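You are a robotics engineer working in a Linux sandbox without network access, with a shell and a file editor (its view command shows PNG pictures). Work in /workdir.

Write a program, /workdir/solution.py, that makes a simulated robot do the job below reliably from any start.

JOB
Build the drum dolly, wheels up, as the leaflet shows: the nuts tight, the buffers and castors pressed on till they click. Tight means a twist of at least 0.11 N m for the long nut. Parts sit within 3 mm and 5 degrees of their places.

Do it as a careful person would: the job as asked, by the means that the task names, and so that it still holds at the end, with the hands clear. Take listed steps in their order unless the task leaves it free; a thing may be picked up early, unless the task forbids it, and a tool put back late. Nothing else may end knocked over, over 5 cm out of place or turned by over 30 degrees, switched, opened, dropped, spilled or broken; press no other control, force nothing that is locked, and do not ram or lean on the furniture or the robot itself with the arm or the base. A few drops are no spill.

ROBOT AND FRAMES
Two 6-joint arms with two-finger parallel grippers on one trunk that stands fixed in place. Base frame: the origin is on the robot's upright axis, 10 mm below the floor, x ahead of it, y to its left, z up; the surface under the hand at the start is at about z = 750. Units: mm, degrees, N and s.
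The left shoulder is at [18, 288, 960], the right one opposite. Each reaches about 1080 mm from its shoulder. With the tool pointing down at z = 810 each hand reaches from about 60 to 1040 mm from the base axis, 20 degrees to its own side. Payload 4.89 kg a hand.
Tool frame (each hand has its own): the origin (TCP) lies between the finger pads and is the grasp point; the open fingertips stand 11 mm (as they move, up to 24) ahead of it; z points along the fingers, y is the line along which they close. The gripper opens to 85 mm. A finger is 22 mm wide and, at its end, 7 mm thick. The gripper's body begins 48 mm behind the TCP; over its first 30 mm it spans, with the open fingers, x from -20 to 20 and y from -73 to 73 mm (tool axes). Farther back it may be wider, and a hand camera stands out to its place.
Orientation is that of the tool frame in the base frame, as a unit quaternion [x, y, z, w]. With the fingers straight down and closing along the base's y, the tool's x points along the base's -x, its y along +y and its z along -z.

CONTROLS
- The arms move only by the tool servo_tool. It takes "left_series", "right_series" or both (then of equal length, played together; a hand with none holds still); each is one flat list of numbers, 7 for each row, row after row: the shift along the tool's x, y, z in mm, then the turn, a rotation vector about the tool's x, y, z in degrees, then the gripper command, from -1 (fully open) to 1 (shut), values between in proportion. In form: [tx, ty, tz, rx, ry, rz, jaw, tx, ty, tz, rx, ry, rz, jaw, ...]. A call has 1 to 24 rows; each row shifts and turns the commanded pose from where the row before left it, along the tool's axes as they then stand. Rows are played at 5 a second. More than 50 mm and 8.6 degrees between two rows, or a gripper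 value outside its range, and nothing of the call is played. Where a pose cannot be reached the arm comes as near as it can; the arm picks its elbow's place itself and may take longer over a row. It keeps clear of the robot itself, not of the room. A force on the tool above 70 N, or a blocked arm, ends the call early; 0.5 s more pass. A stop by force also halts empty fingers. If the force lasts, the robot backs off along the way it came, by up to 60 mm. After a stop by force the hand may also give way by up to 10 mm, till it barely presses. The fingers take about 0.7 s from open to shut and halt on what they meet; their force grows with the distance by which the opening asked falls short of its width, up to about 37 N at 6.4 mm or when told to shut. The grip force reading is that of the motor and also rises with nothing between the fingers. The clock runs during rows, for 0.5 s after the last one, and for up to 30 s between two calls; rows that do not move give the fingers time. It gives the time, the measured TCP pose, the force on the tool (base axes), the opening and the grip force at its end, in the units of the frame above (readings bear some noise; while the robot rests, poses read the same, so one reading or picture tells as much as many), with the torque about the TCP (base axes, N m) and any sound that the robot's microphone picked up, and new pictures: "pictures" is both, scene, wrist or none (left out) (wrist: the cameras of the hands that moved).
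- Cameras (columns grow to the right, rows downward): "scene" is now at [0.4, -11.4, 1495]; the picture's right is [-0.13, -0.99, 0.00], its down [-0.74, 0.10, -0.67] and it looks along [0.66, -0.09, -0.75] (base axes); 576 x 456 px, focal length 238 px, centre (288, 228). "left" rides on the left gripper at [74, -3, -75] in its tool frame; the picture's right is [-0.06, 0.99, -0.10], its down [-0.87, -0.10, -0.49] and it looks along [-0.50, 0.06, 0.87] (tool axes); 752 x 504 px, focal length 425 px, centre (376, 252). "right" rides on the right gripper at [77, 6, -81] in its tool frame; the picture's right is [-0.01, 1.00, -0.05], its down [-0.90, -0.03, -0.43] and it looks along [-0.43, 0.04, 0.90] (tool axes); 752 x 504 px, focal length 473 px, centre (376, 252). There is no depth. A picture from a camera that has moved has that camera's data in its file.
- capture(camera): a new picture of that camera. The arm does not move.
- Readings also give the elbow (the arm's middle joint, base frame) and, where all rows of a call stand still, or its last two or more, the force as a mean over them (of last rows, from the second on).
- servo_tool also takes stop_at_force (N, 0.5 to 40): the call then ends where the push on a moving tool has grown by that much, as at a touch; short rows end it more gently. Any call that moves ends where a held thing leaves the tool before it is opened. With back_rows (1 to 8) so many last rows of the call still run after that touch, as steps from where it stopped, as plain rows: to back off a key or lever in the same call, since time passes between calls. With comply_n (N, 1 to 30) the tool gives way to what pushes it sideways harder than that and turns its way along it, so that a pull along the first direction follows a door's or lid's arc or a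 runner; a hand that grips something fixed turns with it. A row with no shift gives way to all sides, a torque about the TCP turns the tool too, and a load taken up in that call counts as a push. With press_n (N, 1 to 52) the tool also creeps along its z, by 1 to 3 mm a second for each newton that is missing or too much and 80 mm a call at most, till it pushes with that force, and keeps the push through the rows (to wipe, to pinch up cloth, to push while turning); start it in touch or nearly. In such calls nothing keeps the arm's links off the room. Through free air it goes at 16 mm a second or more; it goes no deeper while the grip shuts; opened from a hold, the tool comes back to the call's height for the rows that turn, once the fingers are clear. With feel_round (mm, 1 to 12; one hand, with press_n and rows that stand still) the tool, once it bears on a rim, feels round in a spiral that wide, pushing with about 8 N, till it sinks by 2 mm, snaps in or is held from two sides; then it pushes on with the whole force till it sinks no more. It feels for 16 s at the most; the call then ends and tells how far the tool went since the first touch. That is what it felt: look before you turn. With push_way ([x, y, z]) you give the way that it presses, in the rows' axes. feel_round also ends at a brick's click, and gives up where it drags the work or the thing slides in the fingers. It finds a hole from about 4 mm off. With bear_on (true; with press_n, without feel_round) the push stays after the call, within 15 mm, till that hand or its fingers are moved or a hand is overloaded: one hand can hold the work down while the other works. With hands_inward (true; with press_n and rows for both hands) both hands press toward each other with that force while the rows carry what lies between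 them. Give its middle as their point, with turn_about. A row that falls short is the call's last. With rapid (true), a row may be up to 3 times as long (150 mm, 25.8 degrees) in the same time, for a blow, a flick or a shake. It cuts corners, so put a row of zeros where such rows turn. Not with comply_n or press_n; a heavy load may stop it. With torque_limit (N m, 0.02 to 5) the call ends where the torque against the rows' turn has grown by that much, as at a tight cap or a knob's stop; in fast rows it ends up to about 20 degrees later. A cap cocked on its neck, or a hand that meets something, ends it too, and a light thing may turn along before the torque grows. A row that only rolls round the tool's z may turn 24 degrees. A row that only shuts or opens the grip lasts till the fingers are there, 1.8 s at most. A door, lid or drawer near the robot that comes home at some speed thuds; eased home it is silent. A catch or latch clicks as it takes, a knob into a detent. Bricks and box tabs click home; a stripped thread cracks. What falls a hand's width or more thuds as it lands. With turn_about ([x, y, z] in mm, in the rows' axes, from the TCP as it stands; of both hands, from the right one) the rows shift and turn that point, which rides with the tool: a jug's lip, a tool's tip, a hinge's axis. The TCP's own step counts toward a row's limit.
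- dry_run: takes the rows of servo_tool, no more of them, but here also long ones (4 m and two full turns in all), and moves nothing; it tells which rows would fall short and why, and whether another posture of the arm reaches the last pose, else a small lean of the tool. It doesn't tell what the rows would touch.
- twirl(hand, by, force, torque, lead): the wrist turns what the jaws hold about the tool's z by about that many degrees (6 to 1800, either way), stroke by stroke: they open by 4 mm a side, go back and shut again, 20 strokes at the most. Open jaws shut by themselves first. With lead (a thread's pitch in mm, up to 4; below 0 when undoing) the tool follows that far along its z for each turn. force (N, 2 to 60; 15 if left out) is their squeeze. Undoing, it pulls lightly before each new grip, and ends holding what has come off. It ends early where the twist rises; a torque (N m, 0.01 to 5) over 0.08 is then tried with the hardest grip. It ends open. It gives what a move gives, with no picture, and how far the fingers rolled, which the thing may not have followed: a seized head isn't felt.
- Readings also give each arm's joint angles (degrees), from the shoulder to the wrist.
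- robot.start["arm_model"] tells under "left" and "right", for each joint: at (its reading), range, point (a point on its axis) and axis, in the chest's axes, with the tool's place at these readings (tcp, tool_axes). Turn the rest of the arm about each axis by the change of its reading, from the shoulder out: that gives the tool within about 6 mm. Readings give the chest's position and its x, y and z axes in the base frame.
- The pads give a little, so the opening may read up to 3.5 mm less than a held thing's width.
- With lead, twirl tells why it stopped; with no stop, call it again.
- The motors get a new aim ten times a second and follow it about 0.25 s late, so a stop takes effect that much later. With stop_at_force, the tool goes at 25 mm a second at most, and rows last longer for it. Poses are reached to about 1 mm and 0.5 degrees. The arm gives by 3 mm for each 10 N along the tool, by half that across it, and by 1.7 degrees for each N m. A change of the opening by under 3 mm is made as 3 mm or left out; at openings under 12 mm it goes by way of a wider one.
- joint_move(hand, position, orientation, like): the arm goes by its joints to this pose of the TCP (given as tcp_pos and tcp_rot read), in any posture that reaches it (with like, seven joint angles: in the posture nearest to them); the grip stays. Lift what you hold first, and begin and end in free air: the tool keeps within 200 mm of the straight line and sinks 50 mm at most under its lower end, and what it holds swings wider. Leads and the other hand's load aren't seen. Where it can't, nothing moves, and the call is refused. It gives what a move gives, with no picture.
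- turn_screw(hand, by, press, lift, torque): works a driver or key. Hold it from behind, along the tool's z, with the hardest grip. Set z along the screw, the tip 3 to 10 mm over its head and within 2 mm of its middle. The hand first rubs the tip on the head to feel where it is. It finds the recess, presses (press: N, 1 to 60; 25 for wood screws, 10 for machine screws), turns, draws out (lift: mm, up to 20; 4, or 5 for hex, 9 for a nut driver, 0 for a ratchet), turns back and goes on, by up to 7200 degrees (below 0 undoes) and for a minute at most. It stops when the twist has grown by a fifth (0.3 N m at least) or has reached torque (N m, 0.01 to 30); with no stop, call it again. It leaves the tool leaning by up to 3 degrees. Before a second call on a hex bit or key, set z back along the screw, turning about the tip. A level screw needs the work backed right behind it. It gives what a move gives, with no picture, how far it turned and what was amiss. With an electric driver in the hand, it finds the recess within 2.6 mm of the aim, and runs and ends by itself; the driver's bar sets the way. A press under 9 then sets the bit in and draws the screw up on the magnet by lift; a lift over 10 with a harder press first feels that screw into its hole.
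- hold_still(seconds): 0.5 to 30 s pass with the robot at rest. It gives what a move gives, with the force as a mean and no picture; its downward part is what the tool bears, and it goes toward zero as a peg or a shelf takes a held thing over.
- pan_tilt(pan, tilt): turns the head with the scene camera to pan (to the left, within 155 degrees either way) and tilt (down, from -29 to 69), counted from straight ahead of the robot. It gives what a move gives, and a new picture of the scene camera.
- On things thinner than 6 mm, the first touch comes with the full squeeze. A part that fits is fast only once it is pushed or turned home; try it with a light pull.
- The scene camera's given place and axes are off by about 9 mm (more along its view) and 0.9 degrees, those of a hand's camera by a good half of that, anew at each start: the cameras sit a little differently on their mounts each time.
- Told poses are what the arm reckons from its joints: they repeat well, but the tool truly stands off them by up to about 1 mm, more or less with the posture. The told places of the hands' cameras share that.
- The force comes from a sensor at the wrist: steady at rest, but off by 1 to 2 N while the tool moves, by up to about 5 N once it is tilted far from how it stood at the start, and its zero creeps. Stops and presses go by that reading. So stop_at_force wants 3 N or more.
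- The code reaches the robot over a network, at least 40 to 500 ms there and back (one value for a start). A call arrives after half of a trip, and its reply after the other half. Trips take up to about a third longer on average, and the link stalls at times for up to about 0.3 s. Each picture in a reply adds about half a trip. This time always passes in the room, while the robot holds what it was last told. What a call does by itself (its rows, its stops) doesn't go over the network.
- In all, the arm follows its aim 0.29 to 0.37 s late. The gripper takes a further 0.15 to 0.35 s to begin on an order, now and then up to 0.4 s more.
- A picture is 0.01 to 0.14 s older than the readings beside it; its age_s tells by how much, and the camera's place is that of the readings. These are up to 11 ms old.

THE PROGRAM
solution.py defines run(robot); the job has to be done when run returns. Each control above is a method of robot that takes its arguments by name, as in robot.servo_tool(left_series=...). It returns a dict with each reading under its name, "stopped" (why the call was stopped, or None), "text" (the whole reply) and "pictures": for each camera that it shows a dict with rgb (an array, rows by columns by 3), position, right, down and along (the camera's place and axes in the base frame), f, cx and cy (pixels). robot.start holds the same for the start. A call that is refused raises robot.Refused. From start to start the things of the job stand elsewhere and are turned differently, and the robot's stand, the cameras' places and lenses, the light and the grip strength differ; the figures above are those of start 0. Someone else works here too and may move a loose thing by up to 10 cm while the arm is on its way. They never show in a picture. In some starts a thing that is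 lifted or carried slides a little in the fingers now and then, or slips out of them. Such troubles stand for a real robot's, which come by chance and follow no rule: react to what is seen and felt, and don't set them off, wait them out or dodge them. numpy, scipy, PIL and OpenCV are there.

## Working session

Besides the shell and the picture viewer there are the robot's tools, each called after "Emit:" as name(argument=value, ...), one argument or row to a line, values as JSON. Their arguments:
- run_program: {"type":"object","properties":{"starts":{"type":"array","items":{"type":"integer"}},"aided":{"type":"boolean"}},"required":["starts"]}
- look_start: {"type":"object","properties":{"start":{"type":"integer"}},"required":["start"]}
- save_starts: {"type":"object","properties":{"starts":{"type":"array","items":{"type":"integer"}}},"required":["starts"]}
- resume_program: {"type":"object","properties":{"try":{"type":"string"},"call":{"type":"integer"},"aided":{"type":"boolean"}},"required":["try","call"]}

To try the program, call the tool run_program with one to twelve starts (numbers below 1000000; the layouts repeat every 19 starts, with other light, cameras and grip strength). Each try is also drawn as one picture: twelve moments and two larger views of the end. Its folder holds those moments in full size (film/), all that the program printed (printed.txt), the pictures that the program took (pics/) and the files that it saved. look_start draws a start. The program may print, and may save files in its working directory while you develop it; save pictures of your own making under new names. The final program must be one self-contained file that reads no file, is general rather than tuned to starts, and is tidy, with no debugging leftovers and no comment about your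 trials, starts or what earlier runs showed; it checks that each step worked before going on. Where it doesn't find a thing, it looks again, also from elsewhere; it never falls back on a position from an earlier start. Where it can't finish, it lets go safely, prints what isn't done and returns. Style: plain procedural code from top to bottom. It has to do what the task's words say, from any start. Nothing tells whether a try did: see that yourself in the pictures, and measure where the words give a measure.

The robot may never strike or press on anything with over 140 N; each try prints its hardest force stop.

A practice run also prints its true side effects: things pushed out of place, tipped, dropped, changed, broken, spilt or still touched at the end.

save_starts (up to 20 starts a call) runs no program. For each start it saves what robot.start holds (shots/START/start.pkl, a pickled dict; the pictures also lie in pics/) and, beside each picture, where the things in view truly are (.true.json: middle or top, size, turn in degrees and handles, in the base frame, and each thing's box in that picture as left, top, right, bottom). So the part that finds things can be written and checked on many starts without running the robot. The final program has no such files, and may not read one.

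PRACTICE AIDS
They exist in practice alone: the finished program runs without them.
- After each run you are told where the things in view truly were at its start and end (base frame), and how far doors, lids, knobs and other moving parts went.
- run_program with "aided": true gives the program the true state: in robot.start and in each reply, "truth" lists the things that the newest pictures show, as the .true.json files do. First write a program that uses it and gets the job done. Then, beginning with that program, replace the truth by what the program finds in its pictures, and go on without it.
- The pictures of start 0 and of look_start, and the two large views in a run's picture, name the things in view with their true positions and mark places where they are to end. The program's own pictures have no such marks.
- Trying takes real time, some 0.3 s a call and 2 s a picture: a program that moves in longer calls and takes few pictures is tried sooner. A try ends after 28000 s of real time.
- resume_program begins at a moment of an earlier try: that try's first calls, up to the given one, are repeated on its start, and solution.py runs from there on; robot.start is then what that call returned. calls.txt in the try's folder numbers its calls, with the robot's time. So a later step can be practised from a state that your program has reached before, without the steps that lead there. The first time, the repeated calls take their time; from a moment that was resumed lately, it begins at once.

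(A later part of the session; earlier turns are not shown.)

```bash
cd /workdir && ls -la . src dev && wc -l src/*.py dev/*.py
```

```text
.:
total 76
drwxr-xr-x 10 agent agent  4096 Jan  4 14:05 .
drwxr-xr-x 22 root  root   4096 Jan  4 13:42 ..
drwxr-xr-x  2 agent agent  4096 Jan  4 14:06 data
drwxr-xr-x  2 agent agent  4096 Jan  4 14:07 dev
drwxr-xr-x  2 agent agent  4096 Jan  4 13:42 pics
drwxr-xr-x 29 agent agent  4096 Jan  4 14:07 runs
drwxr-xr-x 21 agent agent  4096 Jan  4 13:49 shots
-rw-r--r--  1 agent agent 34361 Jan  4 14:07 solution.py
drwxr-xr-x  2 agent agent  4096 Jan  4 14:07 src
drwxr-xr-x  3 agent agent  4096 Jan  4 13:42 start0
drwxr-xr-x  2 agent agent  4096 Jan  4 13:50 v

dev:
total 44
drwxr-xr-x  2 agent agent 4096 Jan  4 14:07 .
drwxr-xr-x 10 agent agent 4096 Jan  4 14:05 ..
-rw-r--r--  1 agent agent 3052 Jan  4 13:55 base0.py
-rw-r--r--  1 agent agent 1397 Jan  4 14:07 boot.py
-rw-r--r--  1 agent agent 2446 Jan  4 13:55 cal1.py
-rw-r--r--  1 agent agent 3704 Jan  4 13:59 dims.py
-rw-r--r--  1 agent agent 1662 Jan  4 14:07 exp1.py
-rwxr-xr-x  1 agent agent  823 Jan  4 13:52 mont.py
-rw-r--r--  1 agent agent  831 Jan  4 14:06 mos.py
-rw-r--r--  1 agent agent  970 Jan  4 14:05 prep.py
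-rw-r--r--  1 agent agent 3328 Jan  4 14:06 u.py

src:
total 56
drwxr-xr-x  2 agent agent 4096 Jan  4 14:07 .
drwxr-xr-x 10 agent agent 4096 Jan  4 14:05 ..
-rw-r--r--  1 agent agent 2248 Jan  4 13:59 a_geom.py
-rw-r--r--  1 agent agent 5176 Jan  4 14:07 b_shapes.py
-rw-r--r--  1 agent agent  279 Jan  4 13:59 c_things.py
-rw-r--r--  1 agent agent 7065 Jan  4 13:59 d_vision.py
-rw-r--r--  1 agent agent 4545 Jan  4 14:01 e_arm.py
-rw-r--r--  1 agent agent 5750 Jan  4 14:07 f_plan.py
-rw-r--r--  1 agent agent 4139 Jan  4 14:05 g_survey.py
   83 src/a_geom.py
  109 src/b_shapes.py
   12 src/c_things.py
  141 src/d_vision.py
  112 src/e_arm.py
  129 src/f_plan.py
   79 src/g_survey.py
   64 dev/base0.py
   26 dev/boot.py
   42 dev/cal1.py
   50 dev/dims.py
   29 dev/exp1.py
   19 dev/mont.py
   17 dev/mos.py
   12 dev/prep.py
   57 dev/u.py
  981 total
```

```bash
cd /workdir && cat src/a_geom.py src/b_shapes.py src/c_things.py src/d_vision.py
```

```text
"""Builds the drum dolly: legs, washers, long nuts, buffers and castors, in the leaflet's order.

Things are found by fitting edge models to the pictures of the hand cameras. Poses are 4 x 4
matrices in the base frame; units are mm, degrees and N.
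"""
from functools import lru_cache
from itertools import product
from types import SimpleNamespace as Record

import cv2
import numpy as np
from scipy.optimize import least_squares
from scipy.spatial import ConvexHull
from scipy.spatial.transform import Rotation

HANDS = ("left", "right")
SIDE = {"left": 1, "right": -1}
OTHER = {"left": "right", "right": "left"}
X, Y, Z = np.eye(3)

# All that the program has learnt about the robot and the bench.
world = Record()


# ---------------------------------------------------------------- geometry

def unit(v):
    return v / np.maximum(np.linalg.norm(v, axis=-1, keepdims=True), 1e-9)


def length(v):
    return float(np.linalg.norm(v))


def turn(axis, degrees):
    return Rotation.from_rotvec(np.asarray(axis, float) * degrees, degrees=True).as_matrix()


def frame(position=(0, 0, 0), axes=np.eye(3)):
    pose = np.eye(4)
    pose[:3, :3], pose[:3, 3] = axes, position
    return pose


def inverse(pose):
    return frame(-pose[:3, 3] @ pose[:3, :3], pose[:3, :3].T)


def apply(pose, points):
    return np.asarray(points, float) @ pose[:3, :3].T + pose[:3, 3]


def shifted(pose, by):
    return frame(pose[:3, 3] + by, pose[:3, :3])


def turn_between(a, b):
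    """Rotation vector, in a's axes, that takes a's orientation to b's."""
    return Rotation.from_matrix(a[:3, :3].T @ b[:3, :3]).as_rotvec(degrees=True)


def angle(a, b):
    return float(np.degrees(np.arccos(np.clip(unit(a) @ unit(b), -1, 1))))


def aligning(a, b):
    """The smallest rotation that takes direction a to direction b."""
    return turn(unit(np.cross(a, b)), angle(a, b))


def heading(v):
    return float(np.degrees(np.arctan2(v[1], v[0])))


def wrap(degrees, period=360):
    return (degrees + period / 2) % period - period / 2


def pointing(yaw=0, pitch=0, roll=0):
    """Tool axes: fingers down, the camera facing `yaw`, the fingers leaning that way by `pitch`."""
    return turn(Z, yaw) @ turn(Y, -pitch) @ turn(X, roll) @ np.diag([-1.0, 1, -1])


# ---------------------------------------------------------------- shapes
# A shape is a union of convex solids. Its edge table has one row per piece of edge:
# point, direction, the normals of the two faces, whether it is a crease, and its length.

def solid(corners):
    hull = ConvexHull(corners)
    rows = []
    for face, (triangle, neighbours) in enumerate(zip(hull.simplices, hull.neighbors)):
        for k, other in enumerate(neighbours):
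            n1, n2 = hull.equations[face, :3], hull.equations[other, :3]
            if other < face or n1 @ n2 > 0.9999:
                continue
            a, b = corners[triangle[k - 1]], corners[triangle[k - 2]]
            span = length(b - a)
            count = int(np.ceil(span / (2.5 + span / 40)))
            for t in (np.arange(count) + 0.5) / count:
                rows.append([*(a + t * (b - a)), *(b - a) / span, *n1, *n2, n1 @ n2 < 0.75, span / count])
    middle = (corners.min(0) + corners.max(0)) / 2
    return Record(edges=np.array(rows), planes=np.unique(hull.equations.round(4), axis=0), corners=corners,
                  middle=middle, radius=np.linalg.norm(corners - middle, axis=1).max())


def box(xs, ys, zs):
    return solid(np.array(list(product(xs, ys, zs)), float))


def turned(profile, at=(0, 0, 0), axes=np.eye(3), sides=20):
    """A solid of revolution from (radius, height) pairs."""
    around = np.arange(sides) * 2 * np.pi / sides
    return solid(apply(frame(at, axes), [(r * np.cos(a), r * np.sin(a), z) for r, z in profile for a in around]))


def ring(radius, at, normal=Z, sides=16):
    """The edge of a hole in a face."""
    across = unit(np.cross(normal, [0.6, 0.5, 0.4]))
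    spokes = [turn(normal, 360 * k / sides) @ across for k in range(sides)]
    return np.array([[*(at + radius * s), *np.cross(normal, s), *normal, *normal, 1, 2 * np.pi * radius / sides]
                     for s in spokes])


def union(solids, rings=()):
    corners = np.vstack([s.corners for s in solids])
    middle = (corners.min(0) + corners.max(0)) / 2
    return Record(solids=solids, edges=np.vstack([s.edges for s in solids] + list(rings)), corners=corners,
                  middle=middle, radius=np.linalg.norm(corners - middle, axis=1).max())


FINGER = union([solid(np.array([(x, y, z) for x in (-12, 12) for y, z in ((-1, 1), (8, 1), (14, -8), (15, -38), (-1, -38))],
                               float)), box((-20, 20), (-2, 36), (-70, -36))])


# The kit's proportions. All its parts share one scale, which is measured on the pan.
PAN_TOP, STUD_TOP, RIM_PIN_TOP = 26.2, 60.0, 41.0
LEG_TOP, SOCKET_TOP, SOCKET_AT = 16.3, 24.0, 48.0
WASHER_TOP, NUT_HALF, BUFFER_TOP, STEM = 3.0, 14.0, 18.5, 19.6
WHEEL = np.array([11.5, 0, 33.9])


def on_pan(radius, degrees, height=0.0):
    return turn(Z, degrees) @ [radius, 0, height]


def pan_shape():
    solids = [turned([(141, 0), (141, PAN_TOP - 2), (139, PAN_TOP)], sides=72)]
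    for quarter in range(0, 360, 90):
        for radius, top, bevel, at in ((3.9, STUD_TOP, 0.8, on_pan(72, quarter + 45)),
                                       (3.0, 40, 1.3, on_pan(40, quarter + 45)),
                                       (4.0, RIM_PIN_TOP, 1.5, on_pan(122.2, quarter))):
            solids.append(turned([(radius, PAN_TOP), (radius, top - bevel), (radius - bevel, top)], at, sides=12))
    return union(solids)


def leg_shape():
    """The origin is under the stud's hole; x points to the socket."""
    return union([box((-45.6, 63.6), (-12.8, 12.8), (0, LEG_TOP)),
                  turned([(11.7, LEG_TOP), (11.7, SOCKET_TOP)], (SOCKET_AT, 0, 0))],
                 [ring(3.6, [-32, 0, LEG_TOP]), ring(4.6, [0, 0, LEG_TOP]), ring(5.4, [SOCKET_AT, 0, SOCKET_TOP]),
                  ring(3.6, [-32, 0, 0], -Z), ring(4.6, [0, 0, 0], -Z)])


def nut_shape():
    """The origin is its middle; only the lower end is open."""
    return union([turned([(9.8, 0.8 - NUT_HALF), (9.8, NUT_HALF - 0.8)], sides=6)], [ring(4.2, -NUT_HALF * Z, -Z)])


def castor_shape():
    """The origin is under the collar, on the stem's axis; the wheel trails toward x."""
    plate = [(-11.8, 9), (11.8, 9), (19, 30.9), (15.2, 39.9), (10.5, 40.9), (4.2, 38.7)]
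    tyre = [(radius, side * half) for radius, half in ((16.7, 8.7), (19.1, 7.7), (20.1, 5.3)) for side in (-1, 1)]
    solids = [turned([(3, -STEM), (4.4, 2 - STEM), (5, 4 - STEM), (5, 0)], sides=12),
              turned([(12, 0), (14, 2), (14, 6.5), (12.5, 9)]), turned(tyre, WHEEL, turn(X, 90), 28)]
    rings = []
    for side in (-1, 1):
        solids.append(solid(np.array([(x, side * y, z) for x, z in plate for y in (10.2, 11.7)])))
        rings += [ring(12.5, WHEEL + side * 9 * Y, side * Y, 24), ring(3.9, WHEEL + side * 12 * Y, side * Y, 10)]
    return union(solids, rings)


SHAPES = {
    "pan": pan_shape(), "leg": leg_shape(), "nut": nut_shape(), "castor": castor_shape(),
    "washer": union([turned([(13.1, 0), (13.1, WASHER_TOP)])], [ring(4.7, WASHER_TOP * Z)]),
    "buffer": union([turned([(21.8, 0), (21.6, BUFFER_TOP)], sides=32)], [ring(4.5, 0 * Z, -Z)]),
}


def new_part(kind, pose):
    return Record(kind=kind, shape=SHAPES[kind], pose=pose, scale=world.scale)


def to_shape(thing, points):
    return (points - thing.pose[:3, 3]) @ thing.pose[:3, :3] / thing.scale


def from_shape(thing, points):
    return apply(thing.pose, np.asarray(points, float) * thing.scale)


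def middle(thing):
    return from_shape(thing, thing.shape.middle)


# ---------------------------------------------------------------- seeing

def edge_tensor(rgb):
    """Per pixel, the products of the colour gradients (xx, xy, yy), in units of the picture's grain."""
    image = cv2.GaussianBlur(np.sqrt(rgb.astype(np.float32) + 8), (0, 0), 0.8)
    gx, gy = cv2.Scharr(image, cv2.CV_32F, 1, 0) / 32, cv2.Scharr(image, cv2.CV_32F, 0, 1) / 32
    total = np.ones((1, 3), np.float32)
    tensor = cv2.merge([cv2.transform(a * b, total) for a, b in ((gx, gx), (gx, gy), (gy, gy))])
    grain = np.sqrt(np.median(tensor[::4, ::4, 0] + tensor[::4, ::4, 2]))
    return tensor / np.float32(0.04 + 1.5 * grain) ** 2


def project(view, points):
    local = (points - view.pose[:3, 3]) @ view.pose[:3, :3]
    depth = np.maximum(local[..., 2], 1)
    return local[..., :2] / depth[..., None] * view.f + view.centre, depth


def in_picture(view, pixels, margin=3):
    height, width = view.rgb.shape[:2]
    return np.all((pixels > margin) & (pixels < [width - 1 - margin, height - 1 - margin]), axis=-1)


def sample(image, pixels):
    pixels = pixels.astype(np.float32)
    return cv2.remap(image, pixels[..., 0], pixels[..., 1], cv2.INTER_LINEAR)


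def hidden(points, eye, things):
    """Which points the things hide from the eye."""
    result = np.zeros(len(points), bool)

    def passing(starts, end, body):
        rays = end - starts
        t = np.clip(np.sum((body.middle - starts) * rays, 1) / np.sum(rays * rays, 1), 0, 1)
        return np.sum((starts + t[:, None] * rays - body.middle) ** 2, 1) < body.radius ** 2

    for thing in things:
        starts, end = to_shape(thing, points), to_shape(thing, eye)
        if not passing(starts, end, thing.shape).any():
            continue
        for body in thing.shape.solids:
            near = np.flatnonzero(passing(starts, end, body) & ~result)
            if len(near):
                height = starts[near] @ body.planes[:, :3].T + body.planes[:, 3] + 0.3
                rate = (end - starts[near]) @ body.planes[:, :3].T + 1e-9
                t = -height / rate
                result[near] = np.where(rate < 0, t, 0).max(1) < np.where(rate > 0, t, 1).min(1)
    return result


def visible_edges(thing, view, others=()):
    """Points, directions and lengths of the pieces of edge that the view should show."""
    edges, eye = thing.shape.edges, view.pose[:3, 3]
    sight = to_shape(thing, eye) - edges[:, :3]
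    first, second = np.sum(sight * edges[:, 6:9], 1) > 0, np.sum(sight * edges[:, 9:12], 1) > 0
    edges = edges[(first != second) | (first & (edges[:, 12] > 0))]
    points = from_shape(thing, edges[:, :3])
    keep = in_picture(view, project(view, points)[0])
    keep[keep] = ~hidden(points[keep], eye, [thing, *view.screens, *others])
    return points[keep], edges[keep, 3:6] @ thing.pose[:3, :3].T, edges[keep, 13]


def edge_normals(view, points, directions):
    """Pixels of the points, the picture's unit normals to the edges, and how little each is foreshortened."""
    pixels, depth = project(view, points)
    along = project(view, points + directions)[0] - pixels
    return pixels, unit(along[:, ::-1] * [-1, 1]), np.minimum(np.linalg.norm(along, axis=1) * depth / view.f, 1)


def edge_strength(tensor, nx, ny):
    """Gradient across an edge with that normal, less the gradient along it."""
    across = tensor[..., 0] * (nx * nx) + tensor[..., 1] * (2 * nx * ny) + tensor[..., 2] * (ny * ny)
    along = tensor[..., 0] + tensor[..., 2] - across
    across, along = np.maximum(across, 1e-6), np.maximum(along, 0)
    return np.sqrt(across), (across / (across + along)) ** 4


def match_edges(view, pixels, normals, spread):
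    """For each model edge: the offset in pixels to the picture's edge near it, and how sure that is (0 to 1)."""
    reach = int(np.ceil(2.5 * spread)) + 1
    steps = np.arange(-reach, reach + 1)
    tensor = sample(view.tensor, pixels[:, None] + steps[:, None] * normals[:, None])
    strength, parallel = edge_strength(tensor, normals[:, :1], normals[:, 1:])
    before, here, after = strength[:, :-2], strength[:, 1:-1], strength[:, 2:]
    peak = (here > before) & (here >= after)
    offsets = steps[1:-1] + np.where(peak, (after - before) / np.maximum(2 * (2 * here - before - after), 1e-6), 0)
    weights = peak * parallel[:, 1:-1] * here ** 2 / (here ** 2 + 1) * np.exp(-0.5 * (offsets / spread) ** 2)
    pull = weights ** 2 * np.sqrt(here)
    return np.sum(pull * offsets, 1) / (pull.sum(1) + 1e-9), weights.max(1)


def fit(thing, views, shift, tilt, start=2.0, others=(), axes=np.eye(3), stretch=0):
    """Moves the thing till its edges lie on those in the views, and returns how well they do (0 to 1).

    shift, tilt: how far it may be off along and about each of `axes` (0 holds it fast).
    start: how far from the model's edges, in mm, the search begins.
    """
    freedom = np.r_[np.broadcast_to(shift, 3), np.radians(np.broadcast_to(tilt, 3)), stretch]
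    gone = np.zeros(7)
    for reach in np.geomspace(start, 0.3, 4 + int(2 * start)):
        pivot, rows, offsets, weights = middle(thing), [], [], []
        for view in views:
            points, directions, lengths = visible_edges(thing, view, others)
            if len(points) < 4:
                continue
            pixels, normals, facing = edge_normals(view, points, directions)
            depth = project(view, points)[1]
            offset, sure = match_edges(view, pixels, normals, max(0.9, reach * view.f / np.median(depth)))
            slant = -np.sum(normals * (pixels - view.centre), 1) / view.f
            push = np.c_[normals, slant] @ view.pose[:3, :3].T * (view.f / depth)[:, None]
            arm = points - pivot
            rows.append(np.c_[push @ axes, np.cross(arm, push) @ axes, np.sum(push * arm, 1)] * freedom)
            offsets.append(offset)
            weights.append(sure * lengths * facing)
        if not rows:
            return 0.0
        rows, offsets, weights = np.vstack(rows), np.concatenate(offsets), np.concatenate(weights) / 4
        step = np.linalg.solve((rows.T * weights) @ rows + np.eye(7), rows.T @ (weights * offsets) - gone)
        gone += step
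        step = step * freedom
        rotation = turn(axes @ step[3:6], np.degrees(1))
        thing.pose = frame(pivot + axes @ step[:3] + rotation @ (thing.pose[:3, 3] - pivot),
                           rotation @ thing.pose[:3, :3])
        thing.scale *= 1 + step[6]
    return agreement(thing, views, others)


def agreement(thing, views, others=()):
    """The share of the thing's edges that the views show where they should be."""
    found, total = 0.0, 1e-6
    for view in views:
        points, directions, lengths = visible_edges(thing, view, others)
        if len(points) >= 4:
            pixels, normals, facing = edge_normals(view, points, directions)
            spread = max(1.0, 0.5 * view.f / np.median(project(view, points)[1]))
            found += np.sum(match_edges(view, pixels, normals, spread)[1] * lengths * facing)
            total += np.sum(lengths * facing)
    return found / total
```

```bash
cd /workdir && cat src/e_arm.py src/f_plan.py src/g_survey.py
```

```text
# ---------------------------------------------------------------- the arms

class Trouble(Exception):
    """A step did not go as planned; the caller looks again and tries anew."""


def call(control, **arguments):
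    reply = getattr(world.robot, control)(**arguments)
    if "left_tcp_pos" in reply:
        world.reading = reply
    return reply


def tool(hand):
    reading = world.reading
    return frame(reading[hand + "_tcp_pos"], Rotation.from_quat(reading[hand + "_tcp_rot"]).as_matrix())


def opening(hand):
    return world.reading[hand + "_width"]


def fingertip(width):
    """How far the fingertips stand ahead of the TCP at this opening."""
    return min(24.0, np.sqrt(57.2 ** 2 - (min(width, 85) / 2 - 5) ** 2) - 32.2)


def read_arm(start, hand):
    model = start["arm_model"][hand]
    chest = frame(start["chest position"], np.array(start["chest axes"]).T)
    axes = unit(np.array(model["axis"]) @ chest[:3, :3].T)
    return Record(at=np.array(model["at"]), limits=np.array(model["range"]), points=apply(chest, model["point"]),
                  axes=axes, tool=chest @ frame(model["tcp"], np.array(model["tool_axes"]).T))


def forward(arm, angles):
    """The tool's pose, and a point on and the direction of each joint's axis."""
    turns = Rotation.from_rotvec(arm.axes * (angles - arm.at)[:, None], degrees=True).as_matrix()
    axes, origin, points, directions = np.eye(3), np.zeros(3), [], []
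    for point, axis, rotation in zip(arm.points, arm.axes, turns):
        points.append(origin + axes @ point)
        directions.append(axes @ axis)
        axes = axes @ rotation
        origin = points[-1] - axes @ point
    return frame(origin, axes) @ arm.tool, np.array(points), np.array(directions)


def joints_for(hand, pose, angles=None):
    """Joint angles, elbow up, that give this pose with room to spare; None if there are none."""
    arm = world.arms[hand]
    follow = angles is not None
    angles = np.array(angles if follow else arm.at, float)
    for _ in range(40):
        now, points, directions = forward(arm, angles)
        error = np.r_[pose[:3, 3] - now[:3, 3], 300 * np.radians(now[:3, :3] @ turn_between(now, pose))]
        if length(error) < 0.5:
            if not follow:
                angles[6] = wrap(angles[6])
            spare = np.array([5, 3, -1, 14, 5, 5, 6]) * (0.5 if follow else 1)
            inside = np.all((angles > arm.limits[:, 0] + spare) & (angles < arm.limits[:, 1] - spare))
            return angles if inside and 20 < angles[5] < 160 else None
        jacobian = np.c_[np.cross(directions, now[:3, 3] - points), 300 * directions]
        step = np.degrees(jacobian @ np.linalg.solve(jacobian.T @ jacobian + 100 * np.eye(6), error))
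        angles += step * min(1, 25 / np.abs(step).max())
        angles[3] = max(angles[3], 4)
    return None


def between(a, b, t):
    return frame(a[:3, 3] + t * (b[:3, 3] - a[:3, 3]), a[:3, :3] @ turn(turn_between(a, b), t))


def line(a, b, step=45.0, count=1):
    """Poses from a to b, without a, each one row of the servo from the last."""
    count = int(np.ceil(max(count, length(b[:3, 3] - a[:3, 3]) / step, length(turn_between(a, b)) / 8.2)))
    return [between(a, b, (k + 1) / count) for k in range(count)]


def play(paths, **options):
    """Moves each hand along its poses, one row each; the lists are equally long."""
    rows = {}
    for hand, path in paths.items():
        jaw = float(np.clip(1 - world.jaws[hand] / 42.5, -1, 1))
        rows[hand] = [[*(inverse(a) @ b)[:3, 3].round(3), *turn_between(a, b).round(3), jaw]
                      for a, b in zip([tool(hand), *path], path)]
    for first in range(0, max(map(len, rows.values())), 24):
        reply = call("servo_tool", **options, **{hand + "_series": np.ravel(series[first:first + 24]).tolist()
                                                 for hand, series in rows.items()})
        if reply["stopped"]:
            break
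    return reply


def follow_path(hand, waypoints, step=45.0, rest=2, **options):
    path = [tool(hand)]
    for pose in waypoints:
        path += line(path[-1], pose, step)
    return play({hand: path[1:] + path[-1:] * rest}, **options)


def move(hand, *waypoints, step=45.0, rest=2):
    """A move through free air, which nothing should stop."""
    reply = follow_path(hand, waypoints, step, rest)
    if reply["stopped"]:
        raise Trouble(f"the {hand} hand was stopped: {reply['stopped']}")


def set_jaws(hand, width):
    world.jaws[hand] = width
    return play({hand: [tool(hand)] * 2})


# ---------------------------------------------------------------- keeping clear

@lru_cache
def hand_balls(width):
    """Balls (x, y, z, radius) in the tool's frame that cover the hand at this opening."""
    tip, half = fingertip(width), width / 2
    finger = [(x, half + y, tip - back, 0) for back, thick in ((0, 7), (5, 10), (10, 13), (18, 14), (26, 14), (34, 14))
              for x in (-11, -5.5, 0, 5.5, 11) for y in (0, thick)]
    finger += [(x, half + 8, tip - 46, 9) for x in (-11, 0, 11)]
    finger += [(0, half + 23, tip - 50, 12), (0, half / 2 + 42, -52, 15), (0, 60, -74, 16), (0, 16, -68, 22)]
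    body = [(0, 0, z, 42) for z in (-120, -150, -180, -210, -242, -272)]
    body += [(-40, 0, -103, 27), (82, 0, -98, 26), (55, 0, -115, 12)]
    return np.vstack([finger, np.array(finger) * [1, -1, 1, 1], body])


def gap_to(points, radii, things):
    """The smallest distance from the balls to the things, erring on the small side; 50 at most."""
    gap = 50.0
    for thing in things:
        local = to_shape(thing, points)
        for body in [thing.shape, *thing.shape.solids]:
            near = (np.linalg.norm(local - body.middle, axis=1) - body.radius) * thing.scale - radii < gap
            if body is thing.shape:
                if not near.any():
                    break
            elif near.any():
                heights = (local[near] @ body.planes[:, :3].T + body.planes[:, 3]).max(1)
                gap = min(gap, np.min(heights * thing.scale - radii[near]))
    return gap


def obstacles(*but):
    return [thing for thing in world.fixtures + [world.pan] + world.parts if not any(thing is b for b in but)]


def hand_gap(pose, width, things):
    """The hand's distance from the things and the bench; its bulky parts get a margin."""
    balls = hand_balls(round(width))
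    points, radii = apply(pose, balls[:, :3]), balls[:, 3] * 1.15
    return min(gap_to(points, radii, things), np.min(points[:, 2] - radii) - world.table + 3)


def arm_gap(hand, angles, things):
    joints = forward(world.arms[hand], angles)[1]
    points = np.array([joints[5], joints[4], *np.linspace(joints[4], joints[3], 6)[1:]])
    radii = np.full(len(points), 72.0)
    return min(gap_to(points, radii, things), np.min(points[:, 2] - radii) - world.table)


def room_at(hand, pose, width, things):
    """How much room the hand and arm have at this pose; negative if it is out of reach."""
    gap = hand_gap(pose, width, things)
    if gap < 0:
        return gap
    angles = joints_for(hand, pose)
    return gap if angles is not None and arm_gap(hand, angles, things) > 0 else -50.0


def route(hand, goal, height, drawn_in):
    """Up, across at this height and down, the upper corners drawn toward the shoulder; None if not clear."""
    arm, start = world.arms[hand], tool(hand)
    angles, final = np.array(world.reading[hand + "_joint angles"]), joints_for(hand, goal)
    if final is None:
        return None
    corners = []
    for pose in (start, goal):
        outward = (pose[:3, 3] - arm.points[0]) * [1, 1, 0]
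        back = np.clip(length(outward) - 600, 0, drawn_in)
        corners.append(shifted(pose, max(0, height - pose[2, 3]) * Z - back * unit(outward)))
    count = int(np.ceil(max(length(corners[1][:3, 3] - corners[0][:3, 3]) / 44, np.abs(final - angles).max() / 7, 1)))
    across = [frame(between(*corners, t)[:3, 3], forward(arm, angles + t * (final - angles))[0][:3, :3])
              for t in np.arange(1, count) / count]
    path = [start]
    for pose in [corners[0], *across, corners[1], goal]:
        if not np.allclose(pose, path[-1]):
            path += line(path[-1], pose)
    load = world.loads[hand]
    things = obstacles(load.part if load else None)
    width = opening(hand)

    def room(pose):
        gap = hand_gap(pose, width, things)
        if load:
            points = apply(pose @ load.grip, load.part.shape.corners * world.scale)
            gap = min(gap, gap_to(points, np.zeros(len(points)), things), points[:, 2].min() - world.table)
        return gap

    ends = [(pose[:3, 3], room(pose)) for pose in (start, goal)]
    for before, pose in zip(path, path[1:]):
        angles = joints_for(hand, pose, angles)
        if angles is None or arm_gap(hand, angles, things) < -8:
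            return None
        for probe in (between(before, pose, 0.5), pose):
            if room(probe) < min(15, *(gap - 2 + 0.1 * length(probe[:2, 3] - at[:2]) for at, gap in ends)):
                return None
    return path[1:] or [goal]


def find_route(hand, goal):
    for height, drawn_in in ((0, 0), (120, 0), (170, 0), (120, 60), (170, 120), (230, 200), (320, 300)):
        path = route(hand, goal, world.table + height, drawn_in)
        if path:
            return path
    return None


def rest_pose(hand):
    return frame((430, SIDE[hand] * 480, world.table + 260), pointing())


def travel(hand, goal):
    """Takes the hand to the goal by a clear way, once the other hand is out of it."""
    other = OTHER[hand]
    for mover, pose in ((other, rest_pose(other)), (hand, goal)):
        if mover == hand or length(tool(mover)[:3, 3] - pose[:3, 3]) > 30:
            path = find_route(mover, pose)
            if not path:
                raise Trouble(f"no clear way for the {mover} hand")
            move(mover, *path, rest=2)
    if length(tool(hand)[:3, 3] - goal[:3, 3]) > 8 or length(turn_between(tool(hand), goal)) > 3:
        raise Trouble(f"the {hand} hand fell short of its goal")


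def viewpoint(hand, target, axes, distance):
    """The tool's pose, with these axes, that has the target in the clear middle of the picture."""
    camera = world.cameras[hand]
    return frame(target - axes @ apply(camera, [0, -0.08 * distance, distance]), axes)


# ---------------------------------------------------------------- pictures and the cameras' mounts

# Tool poses of the left hand (x, y, z, yaw, pitch, roll) from which it sees its half of the bench,
# all well above it. The right hand mirrors them.
SURVEY = [(600, 170, 1080, 0, -25, 0), (600, 400, 1070, 20, -15, 10), (780, 420, 1060, 10, 0, 0),
          (790, 230, 1070, -15, -5, -10), (720, 260, 1040, -70, -10, 0), (700, 330, 1000, 70, -20, 0),
          (560, 320, 950, 0, 0, -20), (560, 170, 950, -60, 10, 0), (570, 300, 950, 0, -25, 0)]


def make_view(hand, picture):
    axes = Rotation.from_matrix(np.array([picture["right"], picture["down"], picture["along"]]).T).as_matrix()
    told, rgb = frame(picture["position"], axes), np.asarray(picture["rgb"], np.uint8)
    width = opening(hand)
    fingers = [Record(shape=FINGER, scale=1.0, pose=tool(hand) @ frame(axes=turn(Z, half_turn))
                      @ frame((0, width / 2, fingertip(width)))) for half_turn in (0, 180)]
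    return Record(hand=hand, rgb=rgb, tensor=edge_tensor(rgb), told=told, pose=told @ world.mounts[hand],
                  f=picture["f"], centre=np.array([picture["cx"], picture["cy"]]) - 0.5, screens=fingers,
                  distances=None)


def snap(hand):
    return make_view(hand, call("capture", camera=hand)["pictures"][hand])


def survey_pose(hand, x, y, z, yaw, pitch, roll):
    return frame((x, SIDE[hand] * y, z), pointing(SIDE[hand] * yaw, pitch, SIDE[hand] * roll))


def survey_views():
    views = []
    for station in SURVEY:
        goals = {hand: survey_pose(hand, *station) for hand in HANDS}
        count = max(len(line(tool(hand), goal)) for hand, goal in goals.items())
        play({hand: line(tool(hand), goal, count=count) + [goal] * 3 for hand, goal in goals.items()})
        views += [snap(hand) for hand in HANDS]
    return views


def feature_pairs(views):
    """Rows of (view, other view, ray in the one, ray in the other) for spots that two views show."""
    sift, spots, rows = cv2.SIFT_create(2500, contrastThreshold=0.008, enable_precise_upscale=True), [], []
    for view in views:
        keys, descriptors = sift.detectAndCompute(cv2.cvtColor(view.rgb, cv2.COLOR_RGB2GRAY), None)
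        small = np.array([key.size < 12 for key in keys])
        spots.append(((np.array([key.pt for key in keys])[small] - view.centre) / view.f, descriptors[small]))
    for i, j in product(range(len(views)), repeat=2):
        if i < j and length(views[i].told[:3, 3] - views[j].told[:3, 3]) > 20:
            rows += [[i, j, *spots[i][0][best.queryIdx], 1, *spots[j][0][best.trainIdx], 1]
                     for best, second in cv2.BFMatcher().knnMatch(spots[i][1], spots[j][1], k=2)
                     if best.distance < 0.8 * second.distance]
    return np.array(rows)


def calibrate(hand, views):
    """Finds how the camera truly sits on the hand: rays to the same spot must meet. Returns the spots."""
    pairs = feature_pairs(views)

    def meet(offset):
        poses = np.array([view.told for view in views]) @ frame(offset[:3], turn(offset[3:], 1))
        first, second = poses[pairs[:, 0].astype(int)], poses[pairs[:, 1].astype(int)]
        a = np.einsum("nij,nj->ni", first[:, :3, :3], pairs[:, 2:5])
        b = np.einsum("nij,nj->ni", second[:, :3, :3], pairs[:, 5:8])
        base, normal = second[:, :3, 3] - first[:, :3, 3], np.cross(a, b)
        depths = np.array([np.sum(np.cross(base, ray) * normal, 1) for ray in (b, a)]) / np.sum(normal ** 2, 1)
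        miss = np.sum(base * unit(normal), 1) / np.hypot(*depths) * views[0].f
        return miss, depths.min(0), first[:, :3, 3] + a * depths[0][:, None]

    offset = np.zeros(6)
    miss, depth, spots = meet(offset)
    pairs = pairs[(abs(miss) < 15) & (depth > 100) & (abs(spots[:, 2] - 875) < 175)]
    for noise in (3, 1, 0.4):
        offset = least_squares(lambda x: meet(x)[0], offset, loss="cauchy", f_scale=noise).x
    world.mounts[hand] = frame(offset[:3], turn(offset[3:], 1))
    for view in views:
        view.pose = view.told @ world.mounts[hand]
    miss, _, spots = meet(offset)
    return spots[abs(miss) < 0.7]
```

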